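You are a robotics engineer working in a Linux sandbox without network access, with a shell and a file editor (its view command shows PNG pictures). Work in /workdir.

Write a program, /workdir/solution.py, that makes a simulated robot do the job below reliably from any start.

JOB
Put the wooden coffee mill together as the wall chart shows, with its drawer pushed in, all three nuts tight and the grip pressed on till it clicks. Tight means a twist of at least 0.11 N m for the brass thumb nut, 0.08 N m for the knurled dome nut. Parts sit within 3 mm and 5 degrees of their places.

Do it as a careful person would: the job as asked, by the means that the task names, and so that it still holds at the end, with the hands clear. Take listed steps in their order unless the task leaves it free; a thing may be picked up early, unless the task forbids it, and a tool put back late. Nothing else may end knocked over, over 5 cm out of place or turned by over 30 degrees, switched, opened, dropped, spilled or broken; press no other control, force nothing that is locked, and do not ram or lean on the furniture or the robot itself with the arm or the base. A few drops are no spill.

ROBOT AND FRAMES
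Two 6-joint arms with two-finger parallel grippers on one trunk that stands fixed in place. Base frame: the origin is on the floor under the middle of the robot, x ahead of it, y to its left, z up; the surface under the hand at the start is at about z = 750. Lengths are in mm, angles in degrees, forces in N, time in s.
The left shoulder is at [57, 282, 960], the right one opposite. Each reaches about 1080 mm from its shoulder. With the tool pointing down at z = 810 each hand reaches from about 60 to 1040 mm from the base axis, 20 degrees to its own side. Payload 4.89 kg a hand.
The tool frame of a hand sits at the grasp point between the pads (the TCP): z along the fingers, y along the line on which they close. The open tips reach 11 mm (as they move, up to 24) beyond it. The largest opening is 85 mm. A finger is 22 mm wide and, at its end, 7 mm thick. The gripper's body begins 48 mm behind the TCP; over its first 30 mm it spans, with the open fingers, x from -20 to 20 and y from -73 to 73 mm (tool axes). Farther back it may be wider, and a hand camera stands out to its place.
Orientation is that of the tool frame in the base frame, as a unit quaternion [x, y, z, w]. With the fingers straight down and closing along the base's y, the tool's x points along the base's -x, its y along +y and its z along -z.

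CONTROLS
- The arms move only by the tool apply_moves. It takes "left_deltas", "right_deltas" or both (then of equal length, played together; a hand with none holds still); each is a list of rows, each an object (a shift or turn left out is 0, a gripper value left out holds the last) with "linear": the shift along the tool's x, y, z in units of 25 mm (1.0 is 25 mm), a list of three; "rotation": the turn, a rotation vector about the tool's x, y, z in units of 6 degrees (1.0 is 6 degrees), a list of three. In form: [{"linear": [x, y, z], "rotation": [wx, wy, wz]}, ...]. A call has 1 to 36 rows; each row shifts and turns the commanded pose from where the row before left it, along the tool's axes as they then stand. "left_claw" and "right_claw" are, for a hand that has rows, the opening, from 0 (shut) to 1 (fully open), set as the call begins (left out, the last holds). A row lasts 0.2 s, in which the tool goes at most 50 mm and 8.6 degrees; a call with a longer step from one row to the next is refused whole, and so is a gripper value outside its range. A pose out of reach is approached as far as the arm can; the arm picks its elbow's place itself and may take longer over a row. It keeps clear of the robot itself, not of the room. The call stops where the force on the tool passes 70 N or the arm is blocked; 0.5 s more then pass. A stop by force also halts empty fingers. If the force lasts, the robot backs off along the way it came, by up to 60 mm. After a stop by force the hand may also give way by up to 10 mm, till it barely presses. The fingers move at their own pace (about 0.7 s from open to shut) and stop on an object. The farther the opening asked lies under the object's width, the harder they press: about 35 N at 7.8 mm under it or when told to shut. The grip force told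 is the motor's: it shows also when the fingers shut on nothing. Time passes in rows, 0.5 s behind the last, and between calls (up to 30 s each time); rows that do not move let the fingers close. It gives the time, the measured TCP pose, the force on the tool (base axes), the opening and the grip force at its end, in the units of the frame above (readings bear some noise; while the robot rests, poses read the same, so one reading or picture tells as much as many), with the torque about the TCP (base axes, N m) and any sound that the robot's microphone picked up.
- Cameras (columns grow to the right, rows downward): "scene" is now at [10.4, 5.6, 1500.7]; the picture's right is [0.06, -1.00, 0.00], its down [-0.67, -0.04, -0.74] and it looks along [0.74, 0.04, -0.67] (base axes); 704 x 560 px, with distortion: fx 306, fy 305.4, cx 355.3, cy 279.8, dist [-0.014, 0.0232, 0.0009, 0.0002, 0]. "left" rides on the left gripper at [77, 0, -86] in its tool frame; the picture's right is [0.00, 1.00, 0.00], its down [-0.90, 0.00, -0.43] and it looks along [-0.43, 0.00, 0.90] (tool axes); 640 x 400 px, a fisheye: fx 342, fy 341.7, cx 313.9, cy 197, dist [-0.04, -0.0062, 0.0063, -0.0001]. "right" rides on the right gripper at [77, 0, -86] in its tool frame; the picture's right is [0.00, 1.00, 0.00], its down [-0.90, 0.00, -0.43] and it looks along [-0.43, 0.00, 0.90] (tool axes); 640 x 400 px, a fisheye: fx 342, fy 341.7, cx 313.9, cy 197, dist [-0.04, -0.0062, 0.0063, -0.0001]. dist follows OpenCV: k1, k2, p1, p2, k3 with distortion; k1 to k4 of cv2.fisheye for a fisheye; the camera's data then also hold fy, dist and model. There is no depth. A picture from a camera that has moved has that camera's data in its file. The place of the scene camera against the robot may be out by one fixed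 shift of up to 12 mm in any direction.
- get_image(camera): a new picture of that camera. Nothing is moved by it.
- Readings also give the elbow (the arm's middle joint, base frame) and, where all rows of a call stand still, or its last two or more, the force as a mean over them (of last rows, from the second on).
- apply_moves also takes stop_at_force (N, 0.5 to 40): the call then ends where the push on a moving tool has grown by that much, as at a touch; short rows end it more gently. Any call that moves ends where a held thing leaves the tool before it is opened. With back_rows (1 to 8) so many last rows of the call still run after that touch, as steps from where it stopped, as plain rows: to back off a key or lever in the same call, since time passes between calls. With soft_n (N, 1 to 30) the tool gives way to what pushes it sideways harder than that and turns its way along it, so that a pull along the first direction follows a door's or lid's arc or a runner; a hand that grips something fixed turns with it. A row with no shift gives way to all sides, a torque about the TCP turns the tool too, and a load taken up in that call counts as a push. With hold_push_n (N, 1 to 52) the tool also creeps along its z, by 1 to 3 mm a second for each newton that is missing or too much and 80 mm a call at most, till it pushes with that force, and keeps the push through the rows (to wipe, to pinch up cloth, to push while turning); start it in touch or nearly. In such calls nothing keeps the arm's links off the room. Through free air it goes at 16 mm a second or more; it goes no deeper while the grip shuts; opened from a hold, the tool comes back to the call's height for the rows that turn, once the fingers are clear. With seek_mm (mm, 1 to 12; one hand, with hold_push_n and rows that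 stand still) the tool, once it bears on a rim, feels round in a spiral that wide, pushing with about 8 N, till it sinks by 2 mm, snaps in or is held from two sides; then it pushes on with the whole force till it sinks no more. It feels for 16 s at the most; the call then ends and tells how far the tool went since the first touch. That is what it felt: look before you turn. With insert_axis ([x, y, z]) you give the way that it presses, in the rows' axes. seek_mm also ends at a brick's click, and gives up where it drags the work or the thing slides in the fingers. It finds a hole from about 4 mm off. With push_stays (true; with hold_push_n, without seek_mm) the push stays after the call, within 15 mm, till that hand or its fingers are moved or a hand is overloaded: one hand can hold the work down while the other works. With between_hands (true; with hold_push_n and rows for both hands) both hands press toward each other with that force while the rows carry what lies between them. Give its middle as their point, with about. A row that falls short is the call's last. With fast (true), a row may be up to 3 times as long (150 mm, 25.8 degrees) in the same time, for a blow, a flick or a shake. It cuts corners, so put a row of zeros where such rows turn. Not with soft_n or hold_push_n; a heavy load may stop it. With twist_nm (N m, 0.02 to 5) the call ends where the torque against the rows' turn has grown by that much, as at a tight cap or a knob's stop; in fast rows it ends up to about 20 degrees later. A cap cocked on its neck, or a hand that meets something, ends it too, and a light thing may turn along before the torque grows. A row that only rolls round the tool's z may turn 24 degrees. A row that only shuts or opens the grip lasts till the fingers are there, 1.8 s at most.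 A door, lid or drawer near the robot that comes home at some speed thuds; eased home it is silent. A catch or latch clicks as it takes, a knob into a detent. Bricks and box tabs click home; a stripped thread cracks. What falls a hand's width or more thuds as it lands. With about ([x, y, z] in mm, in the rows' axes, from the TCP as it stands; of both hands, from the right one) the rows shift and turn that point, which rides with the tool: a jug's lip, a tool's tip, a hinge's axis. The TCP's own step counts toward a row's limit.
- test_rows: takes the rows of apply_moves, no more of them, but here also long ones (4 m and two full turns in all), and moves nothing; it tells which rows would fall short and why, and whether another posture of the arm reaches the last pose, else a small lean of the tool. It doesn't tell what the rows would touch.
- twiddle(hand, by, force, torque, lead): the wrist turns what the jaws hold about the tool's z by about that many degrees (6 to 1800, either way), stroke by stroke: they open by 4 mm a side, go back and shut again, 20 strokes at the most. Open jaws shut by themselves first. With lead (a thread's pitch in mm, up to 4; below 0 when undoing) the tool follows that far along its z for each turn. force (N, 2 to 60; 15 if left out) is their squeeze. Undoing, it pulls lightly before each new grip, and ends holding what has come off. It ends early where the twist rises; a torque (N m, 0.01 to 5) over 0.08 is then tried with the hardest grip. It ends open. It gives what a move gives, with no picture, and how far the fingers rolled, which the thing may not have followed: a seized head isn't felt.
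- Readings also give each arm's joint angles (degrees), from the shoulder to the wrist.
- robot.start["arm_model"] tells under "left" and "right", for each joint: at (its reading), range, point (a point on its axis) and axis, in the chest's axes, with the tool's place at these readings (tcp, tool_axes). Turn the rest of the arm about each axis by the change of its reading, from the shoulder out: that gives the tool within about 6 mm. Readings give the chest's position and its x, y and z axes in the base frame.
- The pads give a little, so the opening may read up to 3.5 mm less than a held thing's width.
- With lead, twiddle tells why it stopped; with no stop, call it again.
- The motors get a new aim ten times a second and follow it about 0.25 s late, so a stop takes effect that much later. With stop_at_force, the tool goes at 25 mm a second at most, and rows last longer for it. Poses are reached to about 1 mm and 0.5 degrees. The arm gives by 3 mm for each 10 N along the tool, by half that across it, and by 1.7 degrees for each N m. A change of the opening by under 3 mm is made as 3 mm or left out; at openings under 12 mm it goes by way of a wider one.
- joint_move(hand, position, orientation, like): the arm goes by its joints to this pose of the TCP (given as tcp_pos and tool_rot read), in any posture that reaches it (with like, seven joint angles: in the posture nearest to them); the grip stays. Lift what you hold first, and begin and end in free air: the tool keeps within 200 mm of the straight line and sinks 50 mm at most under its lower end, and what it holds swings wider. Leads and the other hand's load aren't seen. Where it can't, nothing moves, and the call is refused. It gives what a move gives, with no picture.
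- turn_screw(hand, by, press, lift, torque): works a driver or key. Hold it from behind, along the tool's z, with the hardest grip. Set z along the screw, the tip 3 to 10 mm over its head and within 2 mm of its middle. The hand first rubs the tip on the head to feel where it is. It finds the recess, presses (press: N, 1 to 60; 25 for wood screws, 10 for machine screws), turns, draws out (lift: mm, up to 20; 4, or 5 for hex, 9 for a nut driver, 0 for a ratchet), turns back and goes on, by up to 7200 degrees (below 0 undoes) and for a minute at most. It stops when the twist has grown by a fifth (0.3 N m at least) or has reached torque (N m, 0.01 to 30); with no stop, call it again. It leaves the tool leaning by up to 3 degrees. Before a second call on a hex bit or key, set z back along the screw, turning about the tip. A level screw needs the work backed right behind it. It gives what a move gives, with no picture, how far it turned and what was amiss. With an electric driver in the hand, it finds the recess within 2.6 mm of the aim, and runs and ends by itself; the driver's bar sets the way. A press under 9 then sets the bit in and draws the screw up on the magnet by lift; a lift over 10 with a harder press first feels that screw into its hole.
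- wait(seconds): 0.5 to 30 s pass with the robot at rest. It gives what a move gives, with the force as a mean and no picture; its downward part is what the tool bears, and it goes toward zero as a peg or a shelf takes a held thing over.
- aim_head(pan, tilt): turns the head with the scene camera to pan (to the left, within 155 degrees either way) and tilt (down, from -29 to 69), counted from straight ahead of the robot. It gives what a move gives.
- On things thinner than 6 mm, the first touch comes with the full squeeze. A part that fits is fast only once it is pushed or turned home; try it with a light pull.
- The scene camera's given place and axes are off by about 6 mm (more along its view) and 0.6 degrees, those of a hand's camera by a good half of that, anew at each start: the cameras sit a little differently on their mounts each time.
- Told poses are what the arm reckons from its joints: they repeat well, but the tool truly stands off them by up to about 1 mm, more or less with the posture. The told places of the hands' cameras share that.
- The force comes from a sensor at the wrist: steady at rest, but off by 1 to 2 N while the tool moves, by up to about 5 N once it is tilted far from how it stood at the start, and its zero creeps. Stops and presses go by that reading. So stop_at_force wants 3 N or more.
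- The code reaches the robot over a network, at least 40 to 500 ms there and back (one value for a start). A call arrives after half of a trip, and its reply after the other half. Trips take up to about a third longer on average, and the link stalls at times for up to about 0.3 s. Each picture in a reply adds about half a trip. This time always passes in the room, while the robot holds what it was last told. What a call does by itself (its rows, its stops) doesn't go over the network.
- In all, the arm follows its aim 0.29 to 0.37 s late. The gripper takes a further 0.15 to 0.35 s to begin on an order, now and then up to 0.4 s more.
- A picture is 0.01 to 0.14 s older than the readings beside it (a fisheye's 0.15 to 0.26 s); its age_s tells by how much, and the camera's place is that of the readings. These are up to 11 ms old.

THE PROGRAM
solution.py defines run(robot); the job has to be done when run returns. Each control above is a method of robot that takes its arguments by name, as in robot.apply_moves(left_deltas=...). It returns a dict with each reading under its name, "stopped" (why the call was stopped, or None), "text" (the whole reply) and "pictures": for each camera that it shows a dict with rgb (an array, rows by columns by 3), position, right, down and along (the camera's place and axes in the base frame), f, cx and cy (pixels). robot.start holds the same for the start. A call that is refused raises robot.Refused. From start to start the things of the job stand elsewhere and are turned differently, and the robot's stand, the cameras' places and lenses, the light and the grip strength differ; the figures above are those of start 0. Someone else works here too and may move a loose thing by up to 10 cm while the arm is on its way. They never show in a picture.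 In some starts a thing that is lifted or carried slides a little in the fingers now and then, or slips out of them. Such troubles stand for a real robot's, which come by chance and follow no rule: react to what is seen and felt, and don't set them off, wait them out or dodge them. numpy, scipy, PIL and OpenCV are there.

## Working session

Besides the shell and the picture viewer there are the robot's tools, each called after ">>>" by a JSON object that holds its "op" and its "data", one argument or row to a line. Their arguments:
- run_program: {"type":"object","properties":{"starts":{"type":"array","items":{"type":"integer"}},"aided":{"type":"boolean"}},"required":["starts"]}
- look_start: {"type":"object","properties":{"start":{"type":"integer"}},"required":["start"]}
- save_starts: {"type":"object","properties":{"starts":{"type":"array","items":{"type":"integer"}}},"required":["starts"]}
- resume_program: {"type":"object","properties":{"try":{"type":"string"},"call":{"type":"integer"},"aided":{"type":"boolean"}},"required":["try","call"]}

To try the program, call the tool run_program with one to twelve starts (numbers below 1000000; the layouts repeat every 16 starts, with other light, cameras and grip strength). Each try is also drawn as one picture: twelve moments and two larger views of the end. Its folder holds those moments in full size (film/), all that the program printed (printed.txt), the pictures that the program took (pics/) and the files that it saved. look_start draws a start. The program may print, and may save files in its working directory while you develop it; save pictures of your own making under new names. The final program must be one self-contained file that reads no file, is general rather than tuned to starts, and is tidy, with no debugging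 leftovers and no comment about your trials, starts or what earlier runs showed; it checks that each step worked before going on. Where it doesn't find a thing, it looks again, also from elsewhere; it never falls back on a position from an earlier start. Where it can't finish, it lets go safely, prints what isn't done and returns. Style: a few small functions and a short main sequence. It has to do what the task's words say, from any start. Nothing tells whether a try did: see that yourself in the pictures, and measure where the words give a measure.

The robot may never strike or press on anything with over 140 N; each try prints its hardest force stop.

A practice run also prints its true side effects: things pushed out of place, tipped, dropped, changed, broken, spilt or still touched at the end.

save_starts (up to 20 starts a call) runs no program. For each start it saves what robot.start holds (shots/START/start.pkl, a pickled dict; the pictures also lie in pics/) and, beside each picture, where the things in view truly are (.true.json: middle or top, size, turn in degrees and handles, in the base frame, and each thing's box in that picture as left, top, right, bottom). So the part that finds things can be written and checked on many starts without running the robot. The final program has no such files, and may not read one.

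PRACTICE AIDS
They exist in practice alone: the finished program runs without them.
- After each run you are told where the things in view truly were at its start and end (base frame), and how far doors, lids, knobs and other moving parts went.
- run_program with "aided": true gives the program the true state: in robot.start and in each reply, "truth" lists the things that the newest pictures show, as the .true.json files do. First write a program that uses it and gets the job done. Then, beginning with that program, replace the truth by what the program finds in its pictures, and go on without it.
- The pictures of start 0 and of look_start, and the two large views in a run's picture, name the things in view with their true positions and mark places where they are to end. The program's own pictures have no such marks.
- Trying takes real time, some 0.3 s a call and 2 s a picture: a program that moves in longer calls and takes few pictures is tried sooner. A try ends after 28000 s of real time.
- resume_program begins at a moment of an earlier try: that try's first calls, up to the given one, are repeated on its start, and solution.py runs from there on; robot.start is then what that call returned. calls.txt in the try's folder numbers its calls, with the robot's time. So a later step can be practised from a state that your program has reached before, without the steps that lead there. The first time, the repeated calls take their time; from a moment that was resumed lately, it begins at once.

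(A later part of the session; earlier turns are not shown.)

```bash
cd /workdir/dev; cat p5_search.py p6_bench.py
```

```text
# ---------------------------------------------------------------- finding things


def paint_share(view, paint, points):
    """The mean likeness of the points (..., n, 3) that show, marked down where few of them do."""
    like = view.pick(paint, points)
    return np.nansum(like, -1) / np.maximum(np.isfinite(like).sum(-1), .6 * points.shape[-2])


def sweep(shape, view, paint, cells, rests):
    """Tries the resting poses on all the cells; yields the best guess of each tile and pose, with its merit."""
    slack = 2 if shape.radius < 45 else 3
    about = cv2.blur(np.nan_to_num(paint), (int(shape.radius),) * 2)
    cells = cells[view.pick(about, cells + carry(rests[0], shape.middle)) > .1]
    tiles = (cells[:, :2] // 50) @ [1, 1000]
    for tile in np.unique(tiles):
        for T in rests:
            here = cells[tiles == tile]
            share = paint_share(view, paint, here[:, None] + carry(T, shape.core[:20]))
            here, share = here[share > .4], share[share > .4]
            if len(here):
                points, _, normals = view.outline(shape, shift(*here.mean(0)) @ T, step=2 + shape.radius / 10)
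                if len(points) > 12:
                    uv = view.project(carry(T, points) + here[:, None])
                    merit = (view.support(uv, normals, slack) - .4 * view.support(uv, normals[:, ::-1] * [1, -1], slack)) * share ** .5
                    yield merit.max(), shift(*here[merit.argmax()]) @ T


def shortlist(shape, guesses):
    """The best few of (merit, pose)s, no more than three from one place."""
    guesses, kept = sorted(guesses, key=lambda guess: -guess[0]), []
    for merit, T in guesses:
        rivals = sum(norm(carry(T - other, shape.middle)) < shape.radius for other in kept)
        if merit > .6 * guesses[0][0] and rivals < 3 and len(kept) < 6:
            kept.append(T)
    return kept


def standing_out(view, paint, shape, T):
    """How well a shape is filled with its paint and set off from calm surroundings in the picture."""
    cover, free = view.cover([(shape, T)]), np.isfinite(paint)
    inside = (cover > 0) & free
    around = (cv2.dilate(cover, np.ones((21, 21))) > cv2.dilate(cover, np.ones((7, 7)))) & free
    if min(inside.sum(), around.sum()) < 30:
        return 0.
    calm = 1 - np.max([edges[around] for edges in view.edginess], 0).mean() / 255
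    tones, beside = (view.tone[where][::1 + where.sum() // 150] for where in (inside, around))
    off = tones[:, None] - beside
    alike = abs(off.mean(2)) + 4 * norm(off - off.mean(2, keepdims=True), axis=2) < .07
    distinct = 1 - np.minimum(alike.mean(1) * 6, 1).mean()
    return paint_share(view, paint, carry(T, shape.core)) * calm * (.2 + .8 * distinct) * min(1, 1.3 * inside.sum() / cover.sum())


def telltale(view, shape, T):
    """Marks down an upright spacer with no dark bore, as that is the dome nut, and an upturned crank whose pin gleams."""
    def shade(x, z, r):
        return view.read(view.colour, view.project(carry(T, circle(x, 0, z, r, 1)[:, :3]))).mean()

    if shape is SPACER and lean(T) < 5:
        return np.clip(1.5 - 1.2 * shade(0, 12, 1.5) / shade(0, 12, 6.2), .3, 1)
    if shape is CRANK and lean(T) > 90:
        return np.clip(1.6 - .5 * shade(68, 0, 2) / shade(40, 0, 2), .5, 1)
    return 1


def buried(shape, T, others):
    """Tells whether a pose lies inside other things."""
    return any(other.holds(carry(inv(pose) @ T, shape.core)).mean() > .25 for other, pose in others)


def judge(part, T, views, paints, others, askew=False):
    """Fits a guess to the two views that show it best; returns the pose and a score from 0 to 1."""
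    shape, core, scores = part.shape, carry(T, part.shape.core), []
    worth = {view: np.isfinite(view.pick(paints[view], core)).mean() / norm(view.eye - core[0]) for view in views}
    best = [view for view in sorted(views, key=worth.get)[-2:] if worth[view] >= .6 * max(worth.values())]
    give = np.array(part.give(T))
    T = best_place(shape, T, best, 3 + shape.radius / 25, span(give[5], 150 / shape.radius), others)
    if askew:
        T, give = best_lean(shape, T, best, others), [4, 4, 3, 8, 8, 8]
    for view in best:
        T, score = fit(shape, T, [view], give, others=others)
        scores.append(score * telltale(view, shape, T) * standing_out(view, paints[view], shape, T) ** .5)
    return T, np.mean(scores)


def search(part, views, cells, others, rests, hunches=()):
    """Looks for a part on the cells; returns (pose, score from 0 to 1)s, the likeliest first.

    One that has gone astray may also lie askew, or on top of something flat."""
    def ranked(tries, askew):
        found = [(T, score * trust) for guess, trust in tries for T, score in [judge(part, guess, views, paints, others, askew)]]
        return sorted(found, key=lambda one: -one[1])

    paints = {view: view.painted(part.paint, others, part.astray * (cells[:, 2].max() + 10)) for view in views}
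    guesses = [T for view in views for T in shortlist(part.shape, sweep(part.shape, view, paints[view], cells, rests))]
    found = ranked([(T, 1.15) for T in hunches] + [(T, 1) for T in guesses], False)
    if part.astray:
        found += ranked([(T, .88) for T, _ in found[:7]], True)
        found = [(T, score) for T, score in found if not buried(part.shape, T, others)]
    return sorted(found + [(None, 0.)], key=lambda one: -one[1])


def find_tray(view):
    """The green tray in front of a camera, as its shape and pose."""
    cells = grid(span(250, 1), span(250, 1), [RIM - 2]) + [view.eye[0] + 130, view.eye[1], 0]
    green = (view.pick(view.painted(GREEN), cells) > .5).reshape(501, 501).astype(np.uint8)
    green = cv2.morphologyEx(cv2.morphologyEx(green, cv2.MORPH_OPEN, np.ones((3, 3))), cv2.MORPH_CLOSE, np.ones((13, 13)))
    blobs = cv2.findContours(green.T.copy(), cv2.RETR_EXTERNAL, cv2.CHAIN_APPROX_SIMPLE)[0]
    for blob in sorted(blobs, key=cv2.contourArea)[-1:]:
        middle, size, angle = cv2.minAreaRect(blob)
        if min(size) > 100:
            x, y = np.array(size) / 2
            rims = [Box([s * (x - 3.5), -y, 0], [s * x, y, RIM - TABLE]) for s in (-1, 1)]
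            rims += [Box([-x, s * (y - 3.5), 0], [x, s * y, RIM - TABLE]) for s in (-1, 1)]
            return Shape(Box([-x, -y, 0], [x, y, TRAY - TABLE]), *rims), shift(*(cells[0, :2] + middle), TABLE) @ turn(z=angle)

# ---------------------------------------------------------------- what stands where

SURE, LIKELY = .4, .25


class Bench:
    """The hands and all that is known of the table. Fitted parts go with the mill."""

    def __init__(self, robot):
        self.hands = self.left, self.right = Hand(robot, 'left'), Hand(robot, 'right')
        self.mill, self.parts = Part('body', BODY, WOOD, twins=[0]), mill_parts()
        self.trays, self.stands, self.bumps, self.first_views, self.middle = [], [], [], [], None

    def things(self, *but):
        """The (shape, pose)s of the mill and of the parts that are not in a hand."""
        found = [(part, part.pose if part.fitted is None else self.mill.pose @ part.fitted)
                 for part in (self.mill, *self.parts)]
        return [(part.shape, T) for part, T in found if T is not None and part not in but]

    def on_tray(self, points):
        inside = np.zeros(len(points), bool)
        for shape, T in self.trays:
            inside |= (abs(carry(inv(T), points)[:, :2]) < shape.hull.max(0)[:2]).all(1)
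        return inside

    def known_ground(self, points):
        """Which points lie on, between or before the trays, where no stray things stand."""
        (left, _), (right, _) = corners = [(carry(T, shape.hull), T) for shape, T in self.trays]
        far = np.where(points[..., 1] > left[:, 1].min(), left[:, 0].max(), right[:, 0].max())
        front = min(left[:, 0].min(), right[:, 0].min())
        within = (points[..., 1] < left[:, 1].max()) & (points[..., 1] > right[:, 1].min()) & (points[..., 0] < far)
        return within | (points[..., 0] < front - 10)

    def laid_out(self, points):
        """Which points lie where the parts are laid out: on the trays, or on the table before the mill."""
        ahead = points[:, 0] - self.middle[0, 3]
        return self.on_tray(points) | self.known_ground(points) & (ahead < -65) & (ahead > -240) & (abs(points[:, 1] - self.middle[1, 3]) < 290)

    def cells(self, centre, half, step):
        """Points round a centre where a part can lie: on the table, the trays or the mill's top plate."""
        points = grid(span(half, step), span(half, step), [TABLE]) + [*centre[:2], 0]
        points[self.on_tray(points), 2] = TRAY
        points[(abs(carry(inv(self.mill.pose), points)[:, :2]) < 60).all(1), 2] = PLATE
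        return points

    def nearer_hand(self, T):
        return self.left if T[1, 3] > self.mill.pose[1, 3] else self.right

    def other(self, hand):
        return self.right if hand is self.left else self.left

    def parking(self, hand):
        """Where a hand waits out of the way, with its camera on the mill."""
        return shift(*self.mill.pose[:3, 3]) @ turn(z=-55 * hand.outward) @ shift(-260, 0, 230) @ tool(0, 38)

    def find_mill(self, views, centre, half, yaws=span(30, 7.5), others=()):
        rests = [turn(z=yaw) for yaw in yaws]
        T, score = search(self.mill, views, grid(span(half, 5), span(half, 5), [TABLE]) + [*centre[:2], 0], others, rests)[0]
        if score > LIKELY:
            self.mill.pose = T
        return score > LIKELY

    def refit_mill(self, view, others):
        """The mill's pose in a view, where it was or pushed a little way from there, and a score from 0 to 1."""
        def fit_from(guess):
            T, score = fit(BODY, guess, [view], [3, 3, 0, 0, 0, 3], others=others)
            return T, score * min(1, len(view.outline(BODY, T, others)[0]) / 30)

        T, score = fit_from(self.mill.pose)
        if score < .55:
            pushed = fit_from(best_place(BODY, self.mill.pose, [view], 24, span(8, 2), others))
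            if pushed[1] > score + .1:
                return pushed
        return T, score

    def check_mill(self, hand, view):
        """Corrects the mill's pose by a view of this hand; tells whether it stood where it was thought to."""
        load = [(hand.load.shape, hand.pose @ hand.held)] if hand.load else []
        was, others = self.mill.pose, self.things(self.mill) + load
        T, score = self.refit_mill(view, others)
        if score < SURE:
            second = self.other(hand).look()
            T, score = self.refit_mill(second, others)
            T = was if norm((T - was)[:3, 3]) < 4 else T
        if score >= SURE:
            self.mill.pose = T
        elif not self.find_mill([view, second], was[:3, 3], 130, heading(was[:3, 0]) + span(45, 7.5), load):
            raise Mishap('the mill is not where it was')
        return norm((self.mill.pose - was)[:3, 3]) < 6

    def find(self, part, views, cells, need, lies=None, hunches=()):
        """Looks for a loose part, passing over look-alikes that have been there from the beginning."""
        rests, low = part.resting(part.lies[:lies], {0, part.stand}), cells[:, 2] < PLATE
        found = [one for some in (cells[low], cells[~low]) if len(some)
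                 for one in search(part, views, some, self.things(part), rests, hunches)]
        for T, score in sorted(found, key=lambda one: -one[1]):
            if score > need and score - self.fixture(part, T) > need:
                part.pose = T
                return True
        return False

    def fixture(self, part, T):
        """How well a pose away from where the parts were laid out fits the first views, too."""
        if self.laid_out(carry(T, [part.shape.middle]))[0]:
            return 0.
        return judge(part, T, self.first_views, {view: view.painted(part.paint) for view in self.first_views}, [])[1]

    def free_spot(self, hand, part):
        """A bare place before the tray on this hand's side, well away from other things."""
        shape, T = self.trays[hand is self.right]
        spots = grid(span(40, 20), span(80, 20), [TABLE]) + [carry(T, shape.hull)[:, 0].min() - 100, T[1, 3] + 60 * hand.outward, 0]
        patches = spots[:, None] + grid(span(40, 5), span(40, 5), [0])
        bare = np.fmax.reduce([view.pick(view.painted(BARE), patches) for view in self.first_views])
        room = np.min([norm(spots - carry(T, shape.middle), axis=1) - shape.radius for shape, T in self.things(part)], 0)
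        merit = 20 * (bare > .3).mean(1) + np.minimum(room, 80) / 20 - norm(spots - spots.mean(0), axis=1) / 200
        return shift(*spots[merit.argmax()])
```

```bash
cd /workdir/dev; cat p7_plan.py p8_moves.py
```

```text
# ---------------------------------------------------------------- choosing how to hold a part

TOO_HARD = 60


def opening(part):
    return min(OPEN, part.width + 9)


def hand_points(part):
    """Points on those faces of the hand that can point down, as it opens and shuts on a part."""
    inner, outer, tip = part.width / 2, opening(part) / 2, fingertip(part.width)
    boxes = [([-11, inner, tip - 20], [11, outer + 7.5, tip], 4), ([-13, inner, tip - 40], [13, outer + 14, tip - 18], 6),
             ([-20, inner, -60], [20, outer + 34, tip - 38], 7), ([-20, 0, -78], [20, min(73, outer + 45), -48], 6),
             ([-42, 0, -160], [42, 45, -78], 14), ([20, 0, -120], [100, 22, -76], 8), ([-60, 0, -300], [60, 70, -160], 35)]
    found = []
    for lo, hi, step in boxes:
        points = grid(*[np.linspace(a, b, int((b - a) / step) + 2) for a, b in zip(lo, hi)])
        found.append(points[(points[:, 0] == lo[0]) | (points[:, 0] == hi[0]) | (points[:, 2] == hi[2])])
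    return np.vstack(found + [points * [1, -1, 1] for points in found])


def relief(things, corner):
    """How high the things stand, on a millimetre grid that begins at the corner."""
    heights = np.full((700, 700), TABLE, np.float32)
    hulls = [carry(T, piece.hull) for shape, T in things for piece in shape.pieces]
    for hull in sorted(hulls, key=lambda hull: hull[:, 2].max()):
        cv2.fillConvexPoly(heights, cv2.convexHull((hull[:, :2] - corner).round().astype(np.int32)), hull[:, 2].max())
    return heights


def strange_ground(bench, corner):
    """A relief that stands in for the stray things beside and behind the trays."""
    unknown = ~bench.known_ground(grid(np.arange(700), np.arange(700)) + corner).reshape(700, 700).T
    return cv2.erode(unknown.astype(np.uint8), np.ones((21, 21))) * (TABLE + 100)


def sunk(points, poses, layers, corner):
    """How deep the points lie in each of the reliefs, at each of the poses."""
    placed = points @ poses[:, :3, :3].transpose(0, 2, 1) + poses[:, None, :3, 3]
    cell = np.clip(placed[..., :2] - corner + .5, 0, 699).astype(int) @ [1, 700]
    return np.array([(layer.ravel()[cell] - placed[..., 2]).max(1) for layer in layers])


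def hindrance(bench, hand, part, poses):
    """What speaks against coming straight down to each of the tool poses with this part."""
    flat = poses.reshape(-1, 4, 4)
    yaw, leaning = wrap(heading(flat[:, :3, 1].T) - 90), np.degrees(np.arccos(np.clip(-flat[:, 2, 2], -1, 1)))
    cost = leaning / 25 + np.maximum(leaning - 45, 0) / 8 + abs(yaw + 45 * hand.outward) / 200 + 30 * flat[:, 2, 1] ** 2
    stretch, gaze = hand.stretch(shift(z=70) @ flat), flat[:, 2, :3] @ hand.mount[:3, 2]
    cost += 100 * np.maximum(stretch - .95, 0) + 12 * np.maximum(gaze + .45, 0)
    room = norm((flat @ shift(z=-242) - bench.parking(bench.other(hand)) @ shift(z=-100))[:, :3, 3], axis=1)
    cost[(stretch > .99) | (room < 210) | (abs(yaw) > 140) | (leaning > 68) | (abs(flat[:, 2, 1]) > .52)] = np.inf
    corner, points = flat[0, :2, 3] - 350, hand_points(part)
    heights = relief(bench.things(part) + bench.trays + bench.stands + bench.bumps, corner)
    layers = [cv2.dilate(heights, cv2.getStructuringElement(cv2.MORPH_ELLIPSE, (2 * wide + 1,) * 2)) + up
              for wide, up in ((1, .5), (2, 1), (4, 1.5), (8, 2.5))] + [strange_ground(bench, corner)]
    possible = np.flatnonzero(np.isfinite(cost))
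    for some in np.array_split(possible, len(possible) // 100 + 1):
        cost[some] += [200, 10, 3, 1, 8] @ np.clip(sunk(points, flat[some], layers, corner) / 1.5, 0, 1)
    return cost.reshape(poses.shape[:-2])


def holds(part):
    """Tool poses in a part's frame that grasp it, and how poor a grasp each one is."""
    (low, high), tip = part.band, fingertip(part.width)
    yaws = (0, 180)[:1 + (len(part.twins) < 2)]
    tilts = (0, *np.outer((15, 25, 35, 45, 60, 90, 120, 135), (1, -1)).ravel(), 180)
    found, cost = [], []
    depths = np.arange(-4, (high - low) / 2 + 6, 1.2)
    for (x, y, drawback), yaw, tilt, aside, deep in product(part.spots, yaws, tilts, (0, -6, 6), depths):
        hold = shift(x, y, (low + high) / 2) @ tool(yaw, tilt) @ shift(aside, 0, deep - tip)
        touch = carry(inv(hold), grid([x], [y], np.linspace(low, high, 20)))
        overlap = (high - low) * np.clip(np.minimum(11 - abs(touch[:, 0]), tip - touch[:, 2]) / 6, 0, 1).mean()
        if overlap > .7:
            found.append(hold)
            cost.append(10 / overlap + abs(aside) / 4 + deep / 30 + drawback)
    return np.array(found), np.array(cost)


def level(part):
    """A part's pose; a round one is spun about its axis till its y axis is level."""
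    T = part.pose
    return shift(*T[:3, 3]) @ turn(z=heading(T[:3, 2]) * (1 < lean(T) < 179)) @ turn(y=lean(T)) if part.round else T


def put_costs(bench, hand, part, targets, grips):
    """What speaks against letting a part go at each of the targets in each of the grips; upright and low is best."""
    lows = np.array([part.shape.bottom(T) for T in targets])
    batches = np.array_split(targets, len(targets) * len(grips) // 30000 + 1)
    costs = np.vstack([hindrance(bench, hand, part, some[:, None] @ grips) for some in batches])
    return costs + ((lean(targets) / 30) ** 2 + 2 * (lows - lows.min()))[:, None]


def plan_grasp(bench, hand, part, targets):
    """The best tool pose to take a part in, so that it can be set down at one of the targets, and its cost."""
    grips, cost = holds(part)
    picks = level(part) @ part.twins[:, None] @ grips
    cost = cost + hindrance(bench, hand, part, picks) + (2 - picks[..., :3, 1] @ hand.aim[:3, 1]) / 4
    usable = np.flatnonzero(cost.min(0) < TOO_HARD)
    if not len(usable):
        return None, np.inf
    puts = put_costs(bench, hand, part, np.array(targets), grips[usable])
    picks, cost = picks[:, usable], cost[:, usable] + puts.min(0)
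    return picks.reshape(-1, 4, 4)[cost.argmin()], cost.min()

# ---------------------------------------------------------------- moving parts about


def travel(bench, hand, goal, gap=None, land=True):
    """Takes an empty hand up, across above everything on the way and, with land, down to the goal."""
    route = np.linspace(hand.aim[:2, 3], goal[:2, 3], 20)
    clear = 12 + max([TABLE + 50] + [shape.top(T) for shape, T in bench.things()
                                     if norm(route - carry(T, shape.middle)[:2], axis=1).min() < shape.radius + 90])
    lowest = np.vstack([grid([-11, 11], [0], [24]), grid([-42, 100], [0], [-76])])
    up, over = (hand.within_reach(shift(z=max(0, clear - carry(T, lowest)[:, 2].min())) @ T) for T in (hand.aim, goal))
    for leg, claw in [(up, None), (over, gap)] + [(goal, None)] * land:
        if claw is not None or not np.allclose(leg, hand.aim, atol=.02):
            if not hand.move(*map(hand.within_reach, between(hand.aim, leg, 35)[:-1]), leg, gap=claw):
                raise Mishap(f'the {hand.side} hand did not get to its place')


def bring(bench, hand, goal, land=True):
    """Carries the load across, no higher than need be, so that it never has far to fall."""
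    path, corner = np.array([hand.aim, *between(hand.aim, goal, 10)]), (hand.aim + goal)[:2, 3] / 2 - 350
    heights = cv2.dilate(relief(bench.things() + bench.stands, corner).clip(RIM), np.ones((51, 51))) + 22
    points = np.vstack([hand_points(hand.load), carry(hand.held, hand.load.shape.hull)])
    safe = path[:, 2, 3] + sunk(points, path, [heights, strange_ground(bench, corner)], corner).max(0)
    way = [hand.within_reach(shift(z=safe[max(0, k - 3):k + 4].max() - path[k, 2, 3]) @ path[k])
           for k in [*range(0, len(path) - 1, 3), len(path) - 1]]
    if not hand.move(*way, *[goal] * land, pace=32):
        raise Mishap(f'the {hand.side} hand did not get to its place')


def park(bench, hand):
    if norm((bench.parking(hand) - hand.aim)[:3, 3]) > 20:
        travel(bench, hand, bench.parking(hand), OPEN)


def near_seat(bench, part):
    return part.snug and part.seat is not None and lean(part.pose) < 20 and norm((bench.mill.pose @ part.seat - part.pose)[:2, 3]) < 15


def on_seat(bench, hand, part):
    """Tells whether a part shows on or over its seat, and counts it as fitted if it is down."""
    view, shape = hand.look(), part.shape
    bench.check_mill(hand, view)
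    seat, others = bench.mill.pose @ part.seat, bench.things(part)
    T, _ = best_shift(shape, seat, [view], np.outer(np.arange(part.snug + 4), Z), 1, others)
    part.pose, score = fit(shape, T, [view], [1, 1, 2, 3, 3, 0 if part.round else 5], others=others)
    core = carry(part.pose, shape.core[np.argsort(shape.core[:, 2])[-14:]])
    hidden = np.any([other.hides(carry(inv(T), core), carry(inv(T), view.eye)) for other, T in others], 0)
    there = not hidden.all() and score * paint_share(view, view.painted(part.paint), core[~hidden]) > .17
    height = (carry(part.pose, shape.hull) - carry(seat, shape.hull))[:, 2].max()
    part.fitted = part.seat if there and height < max(part.proud + 6, .7 * part.snug) else None
    return there


def take(bench, hand, part, targets):
    """Picks a part up so that it can be set down at one of the targets; tells whether there is a way to."""
    for looks in range(4):
        grasp, cost = plan_grasp(bench, hand, part, targets)
        if cost > TOO_HARD:
            return False
        top = part.shape.top(part.pose) - carry(grasp, [0, 0, fingertip(part.width)])[2]
        hover = shift(z=top + 28) @ grasp
        if looks == 3 or looks and norm((hover - hand.aim)[:3, 3]) < 15 and norm(rotvec(inv(hover) @ hand.aim)) < 32:
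            break
        park(bench, bench.other(hand))
        travel(bench, hand, hover, opening(part))
        cells = bench.cells(carry(part.pose, part.shape.middle), 8, 1.5)
        if not (on_seat(bench, hand, part) if near_seat(bench, part) else
                bench.find(part, [hand.look()], cells, LIKELY, hunches=[part.pose])):
            raise Mishap(f'the {part.name} is not where it was')
    hand.move(shift(z=top + 12) @ grasp, pace=15)
    if not hand.move(grasp, pace=4, stop_at_force=5) and hand.pose[2, 3] > grasp[2, 3] + 1.5:
        bench.bumps.append((mirrored(finger_boxes(hand.gap)[:1]), hand.pose))
        raise Mishap(f'the fingers met something beside the {part.name}')
    hand.fingers(0)
    if abs(hand.gap - part.width) > 3.5:
        raise Mishap(f'the fingers did not get the {part.name}')
    hand.load, hand.held = part, inv(hand.pose) @ level(part)
    part.pose, part.fitted, bench.bumps = None, None, []
    if not hand.move(shift(z=20) @ hand.aim, pace=5, stop_at_force=7):
        release(hand, 0)
        raise Mishap(f'the {part.name} is stuck')
    return True


def between_pads(hand, T):
    """Tells whether the pads would still bear on the load, were it in the pose T."""
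    part = hand.load
    touch = carry(inv(hand.pose) @ T, [[x, y, z] for x, y, _ in part.spots for z in np.linspace(*part.band, 5)])
    return ((abs(touch[:, 0]) < 14) & (touch[:, 2] < fingertip(part.width) + 3)).any()


def check_load(hand, view):
    """Corrects the load's pose in the hand by a view; tells whether it has stayed put, rather than sagged or swung."""
    shape, T, give = hand.load.shape, hand.pose @ hand.held, [1, .5, 1, .3, 1, .3]
    near, score = fit(shape, T, [view], give, hand.pose)
    sags, pads = np.outer(np.arange(-16, -2), Z), hand.pose @ shift(z=15)
    far = max((best_shift(shape, nudge(T, [0, 0, 0, 0, a, 0], pads), [view], sags, 1) for a in span(8, 4)),
              key=lambda one: one[1])[0]
    far, far_score = fit(shape, far, [view], give, hand.pose)
    sag = carry(near, shape.middle)[2] - carry(far, shape.middle)[2]
    slid = far_score > score + .09 and sag > 2 and between_pads(hand, far)
    hand.held = inv(hand.pose) @ (far if slid else near)
    return not slid


def headroom(bench, part, T):
    """How far above the pose T a part has to be to clear all that is under it."""
    corner = T[:2, 3] - 350
    under = relief([(part.shape, T)], corner) > TABLE
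    return relief(bench.things(part), corner)[under].max() - part.shape.bottom(T)


def handiest(bench, hand, targets):
    """The index of the target at which the load is best set down."""
    cost = put_costs(bench, hand, hand.load, targets, inv(hand.held)[None])
    if cost.min() > 4 * TOO_HARD:
        raise Mishap(f'the {hand.load.name} cannot be set down as it is held')
    return cost.argmin()


def line_up(bench, hand):
    """Brings the load just over its seat in steps, looking at it and at the mill; returns the tool pose that seats it."""
    part = hand.load
    for _ in range(4):
        seats = part.seat @ part.twins
        seat = seats[handiest(bench, hand, bench.mill.pose @ shift(z=part.proud) @ seats)]
        bring(bench, hand, bench.mill.pose @ seat @ inv(hand.held), land=False)
        for height in (headroom(bench, part, bench.mill.pose @ seat) + 10, part.snug + 6, part.snug + 2.5):
            view = hand.look()
            if not check_load(hand, view) & bench.check_mill(hand, view):
                break
            goal = bench.mill.pose @ seat @ inv(hand.held)
            if not hand.move(shift(z=height) @ goal, pace=4, stop_at_force=6):
                break
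        else:
            return goal
    raise Mishap(f'the {part.name} could not be lined up')


def probe(hand, goal, offsets, force):
    """Lowers the load at one offset from the goal after the other; yields how far above the goal it comes to rest."""
    above = hand.aim
    for x, y in offsets:
        if not np.allclose(hand.aim, shift(x, y) @ above):
            hand.move(shift(z=above[2, 3] - hand.aim[2, 3]) @ hand.aim, shift(x, y) @ above, pace=5)
        hand.move(shift(x, y, -9) @ goal, pace=1.5, stop_at_force=force)
        yield hand.pose[2, 3] - goal[2, 3]


def lower(hand, goal, force):
    """Lowers the load to the goal; where it catches, it is tried all round and at last felt in. Tells whether it is down."""
    if any(height < 5.5 for height in probe(hand, goal, [(0, 0), *all_round(1.2, 5), (0, 0)], force)):
        return True
    hand.move(hand.aim, hold_push_n=9, seek_mm=3, insert_axis=(-hand.aim[2, :3]).tolist())
    return hand.pose[2, 3] < goal[2, 3] + 5.5 and check_load(hand, hand.look())


def find_thread(hand, goal, force):
    """A nut sinks only a little onto its thread, so it is first set down off centre for comparison."""
    heights = []
    for height in probe(hand, goal, [5 * goal[:2, 1], (0, 0), *all_round(1.7, 6), *all_round(3.2, 11)], force):
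        if heights and height < np.median(heights) - .7:
            return True
        heights.append(height)
    return False


def release(hand, rise):
    hand.fingers(opening(hand.give_up_load()))
    if rise:
        hand.move(shift(z=rise) @ hand.aim, pace=15)


def rests_aside(bench, hand, part):
    """Poses on or just over a free spot. A part that lies has its top towards the robot, where it can be righted."""
    rests = part.resting([tilt for tilt in part.lies + part.topples if tilt or part.shape is not SPINDLE], (0, 5))
    rests = rests[rests[:, 0, 2] < .01 - .5 * norm(rests[:, :2, 2], axis=1)]
    return bench.free_spot(hand, part) @ (rests[:, None] @ part.twins).reshape(-1, 4, 4)


def put_aside(bench, hand):
    """Sets the load down on a free spot."""
    part = hand.load
    targets = rests_aside(bench, hand, part)
    target = targets[handiest(bench, hand, targets)]
    target = shift(z=TABLE - part.shape.bottom(target)) @ target
    bring(bench, hand, shift(z=15) @ target @ inv(hand.held))
    check_load(hand, hand.look())
    hand.move(shift(z=-8) @ target @ inv(hand.held), pace=3, stop_at_force=4)
    release(hand, 35)
    part.pose, part.astray = target, False


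def way_out(bench, part):
    """The level shift that best takes a part away from the mill and from whatever else stands about."""
    middle = carry(part.pose, part.shape.middle)
    corner = middle[:2] - 350
    heights = np.maximum(relief(bench.things(part) + bench.trays + bench.stands, corner), strange_ground(bench, corner))
    taken = (heights > max(part.shape.bottom(part.pose), bench.cells(middle, 0, 1)[0, 2]) + 2).astype(np.uint8)
    room = cv2.distanceTransform(1 - taken, cv2.DIST_L2, 3) - 10 * taken
    rows, columns = np.nonzero(relief([(part.shape, part.pose)], corner) > TABLE)

    def merit(way):
        along = [room[rows + y, columns + x].min() for x, y in np.linspace(way / 5, way, 9).astype(int)]
        from_mill = norm(middle[:2] + way - bench.mill.pose[:2, 3])
        return 5 * min(*along, 1) + min(along[-1], 30) + min(from_mill, 170) / 3 - norm(way) / 12

    return shift(*max([way for length in (25, 50, 75) for way in all_round(length, 24)], key=merit))


def drag_out(bench, part):
    """Drags a part that cannot be taken out of its corner, with the shut fingertips on top of it."""
    way, (x, y, _) = way_out(bench, part), carry(part.pose, [*part.spots[0][:2], np.mean(part.band)])
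    starts = np.array([shift(x, y, part.shape.top(part.pose) + 4) @ tool(yaw, tilt) @ shift(aside, 0, -fingertip(0))
                       for yaw, tilt, aside in product(range(-135, 136, 15), (0, -12, 12, -24, 24), (0, -4, 4, -8, 8))])
    paths = np.array([starts, shift(*way[:3, 3] / 2) @ starts, way @ starts])
    costs = [hindrance(bench, hand, Part('nothing', None, None), paths).max(0) + norm(starts[:, :2, 3] - [x, y], axis=1)
             for hand in bench.hands]
    side, best = np.unravel_index(np.argmin(costs), np.shape(costs))
    if costs[side][best] < TOO_HARD and part.shape.bottom(part.pose) < RIM + 10:
        hand = bench.hands[side]
        park(bench, bench.other(hand))
        travel(bench, hand, shift(z=10) @ starts[best], 0)
        if not hand.move(shift(z=-22) @ starts[best], pace=2, stop_at_force=4):
            hand.move(way @ hand.aim, pace=3, hold_push_n=5, insert_axis=(-hand.aim[2, :3]).tolist())
            part.pose = way @ part.pose
        hand.move(shift(z=30) @ hand.aim, pace=10)


def move_aside(bench, part):
    """Moves a part to a free spot, with the nearer hand if that one can take it."""
    nearer = bench.nearer_hand(part.pose)
    for hand in (nearer, bench.other(nearer)):
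        if take(bench, hand, part, rests_aside(bench, hand, part)):
            return put_aside(bench, hand)
    drag_out(bench, part)
    raise Mishap(f'there was no way to take the {part.name} where it lay')


def fetch(bench, part, targets):
    """Takes a part for one of the targets, by way of a free spot if it lies badly; returns the hand."""
    for _ in range(4):
        hand = bench.nearer_hand(part.pose)
        if not take(bench, hand, part, targets):
            move_aside(bench, part)
        elif part.astray and lean(hand.pose @ hand.held) > 1.5:
            put_aside(bench, hand)
        else:
            return hand
    raise Mishap(f'the {part.name} could not be turned the right way up')


def tour(bench, height):
    """Views of the trays and the table before them."""
    views = []
    for hand in bench.hands:
        park(bench, bench.other(hand))
        for x, y in ((-170, 110), (-50, 177)):
            travel(bench, hand, shift(x, y * hand.outward, height) @ bench.middle @ tool(0), OPEN)
            views.append(hand.look())
    return views


def look_for(bench, part):
    """Searches round the place where a part was last, and then the whole table."""
    views, part.astray = [], True
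    if part.pose is not None:
        last, hand = carry(part.pose, part.shape.middle), bench.nearer_hand(part.pose)
        park(bench, bench.other(hand))
        if near_seat(bench, part):
            travel(bench, hand, bench.mill.pose @ shift(*part.seat[:3, 3] + [0, 0, 70]) @ tool(0), OPEN, land=False)
            if on_seat(bench, hand, part):
                return
        for yaw in (-100, 0, 100):
            above = shift(*last[:2], TABLE + 170) @ tool(yaw * hand.outward) @ shift(-15)
            travel(bench, hand, hand.within_reach(above), OPEN, land=False)
            views.append(hand.look())
        cells = bench.cells(last, 130, 2.5)
        if bench.find(part, views, cells[bench.known_ground(cells)], SURE):
            return
    views, cells = views + tour(bench, 220), bench.cells(bench.middle[:3, 3] - [80, 0, 0], 340, 2.5)
    known = bench.known_ground(cells)
    if not any(bench.find(part, views, cells[where], LIKELY) for where in (known, ~known)):
        raise Mishap(f'the {part.name} is nowhere to be seen')
```

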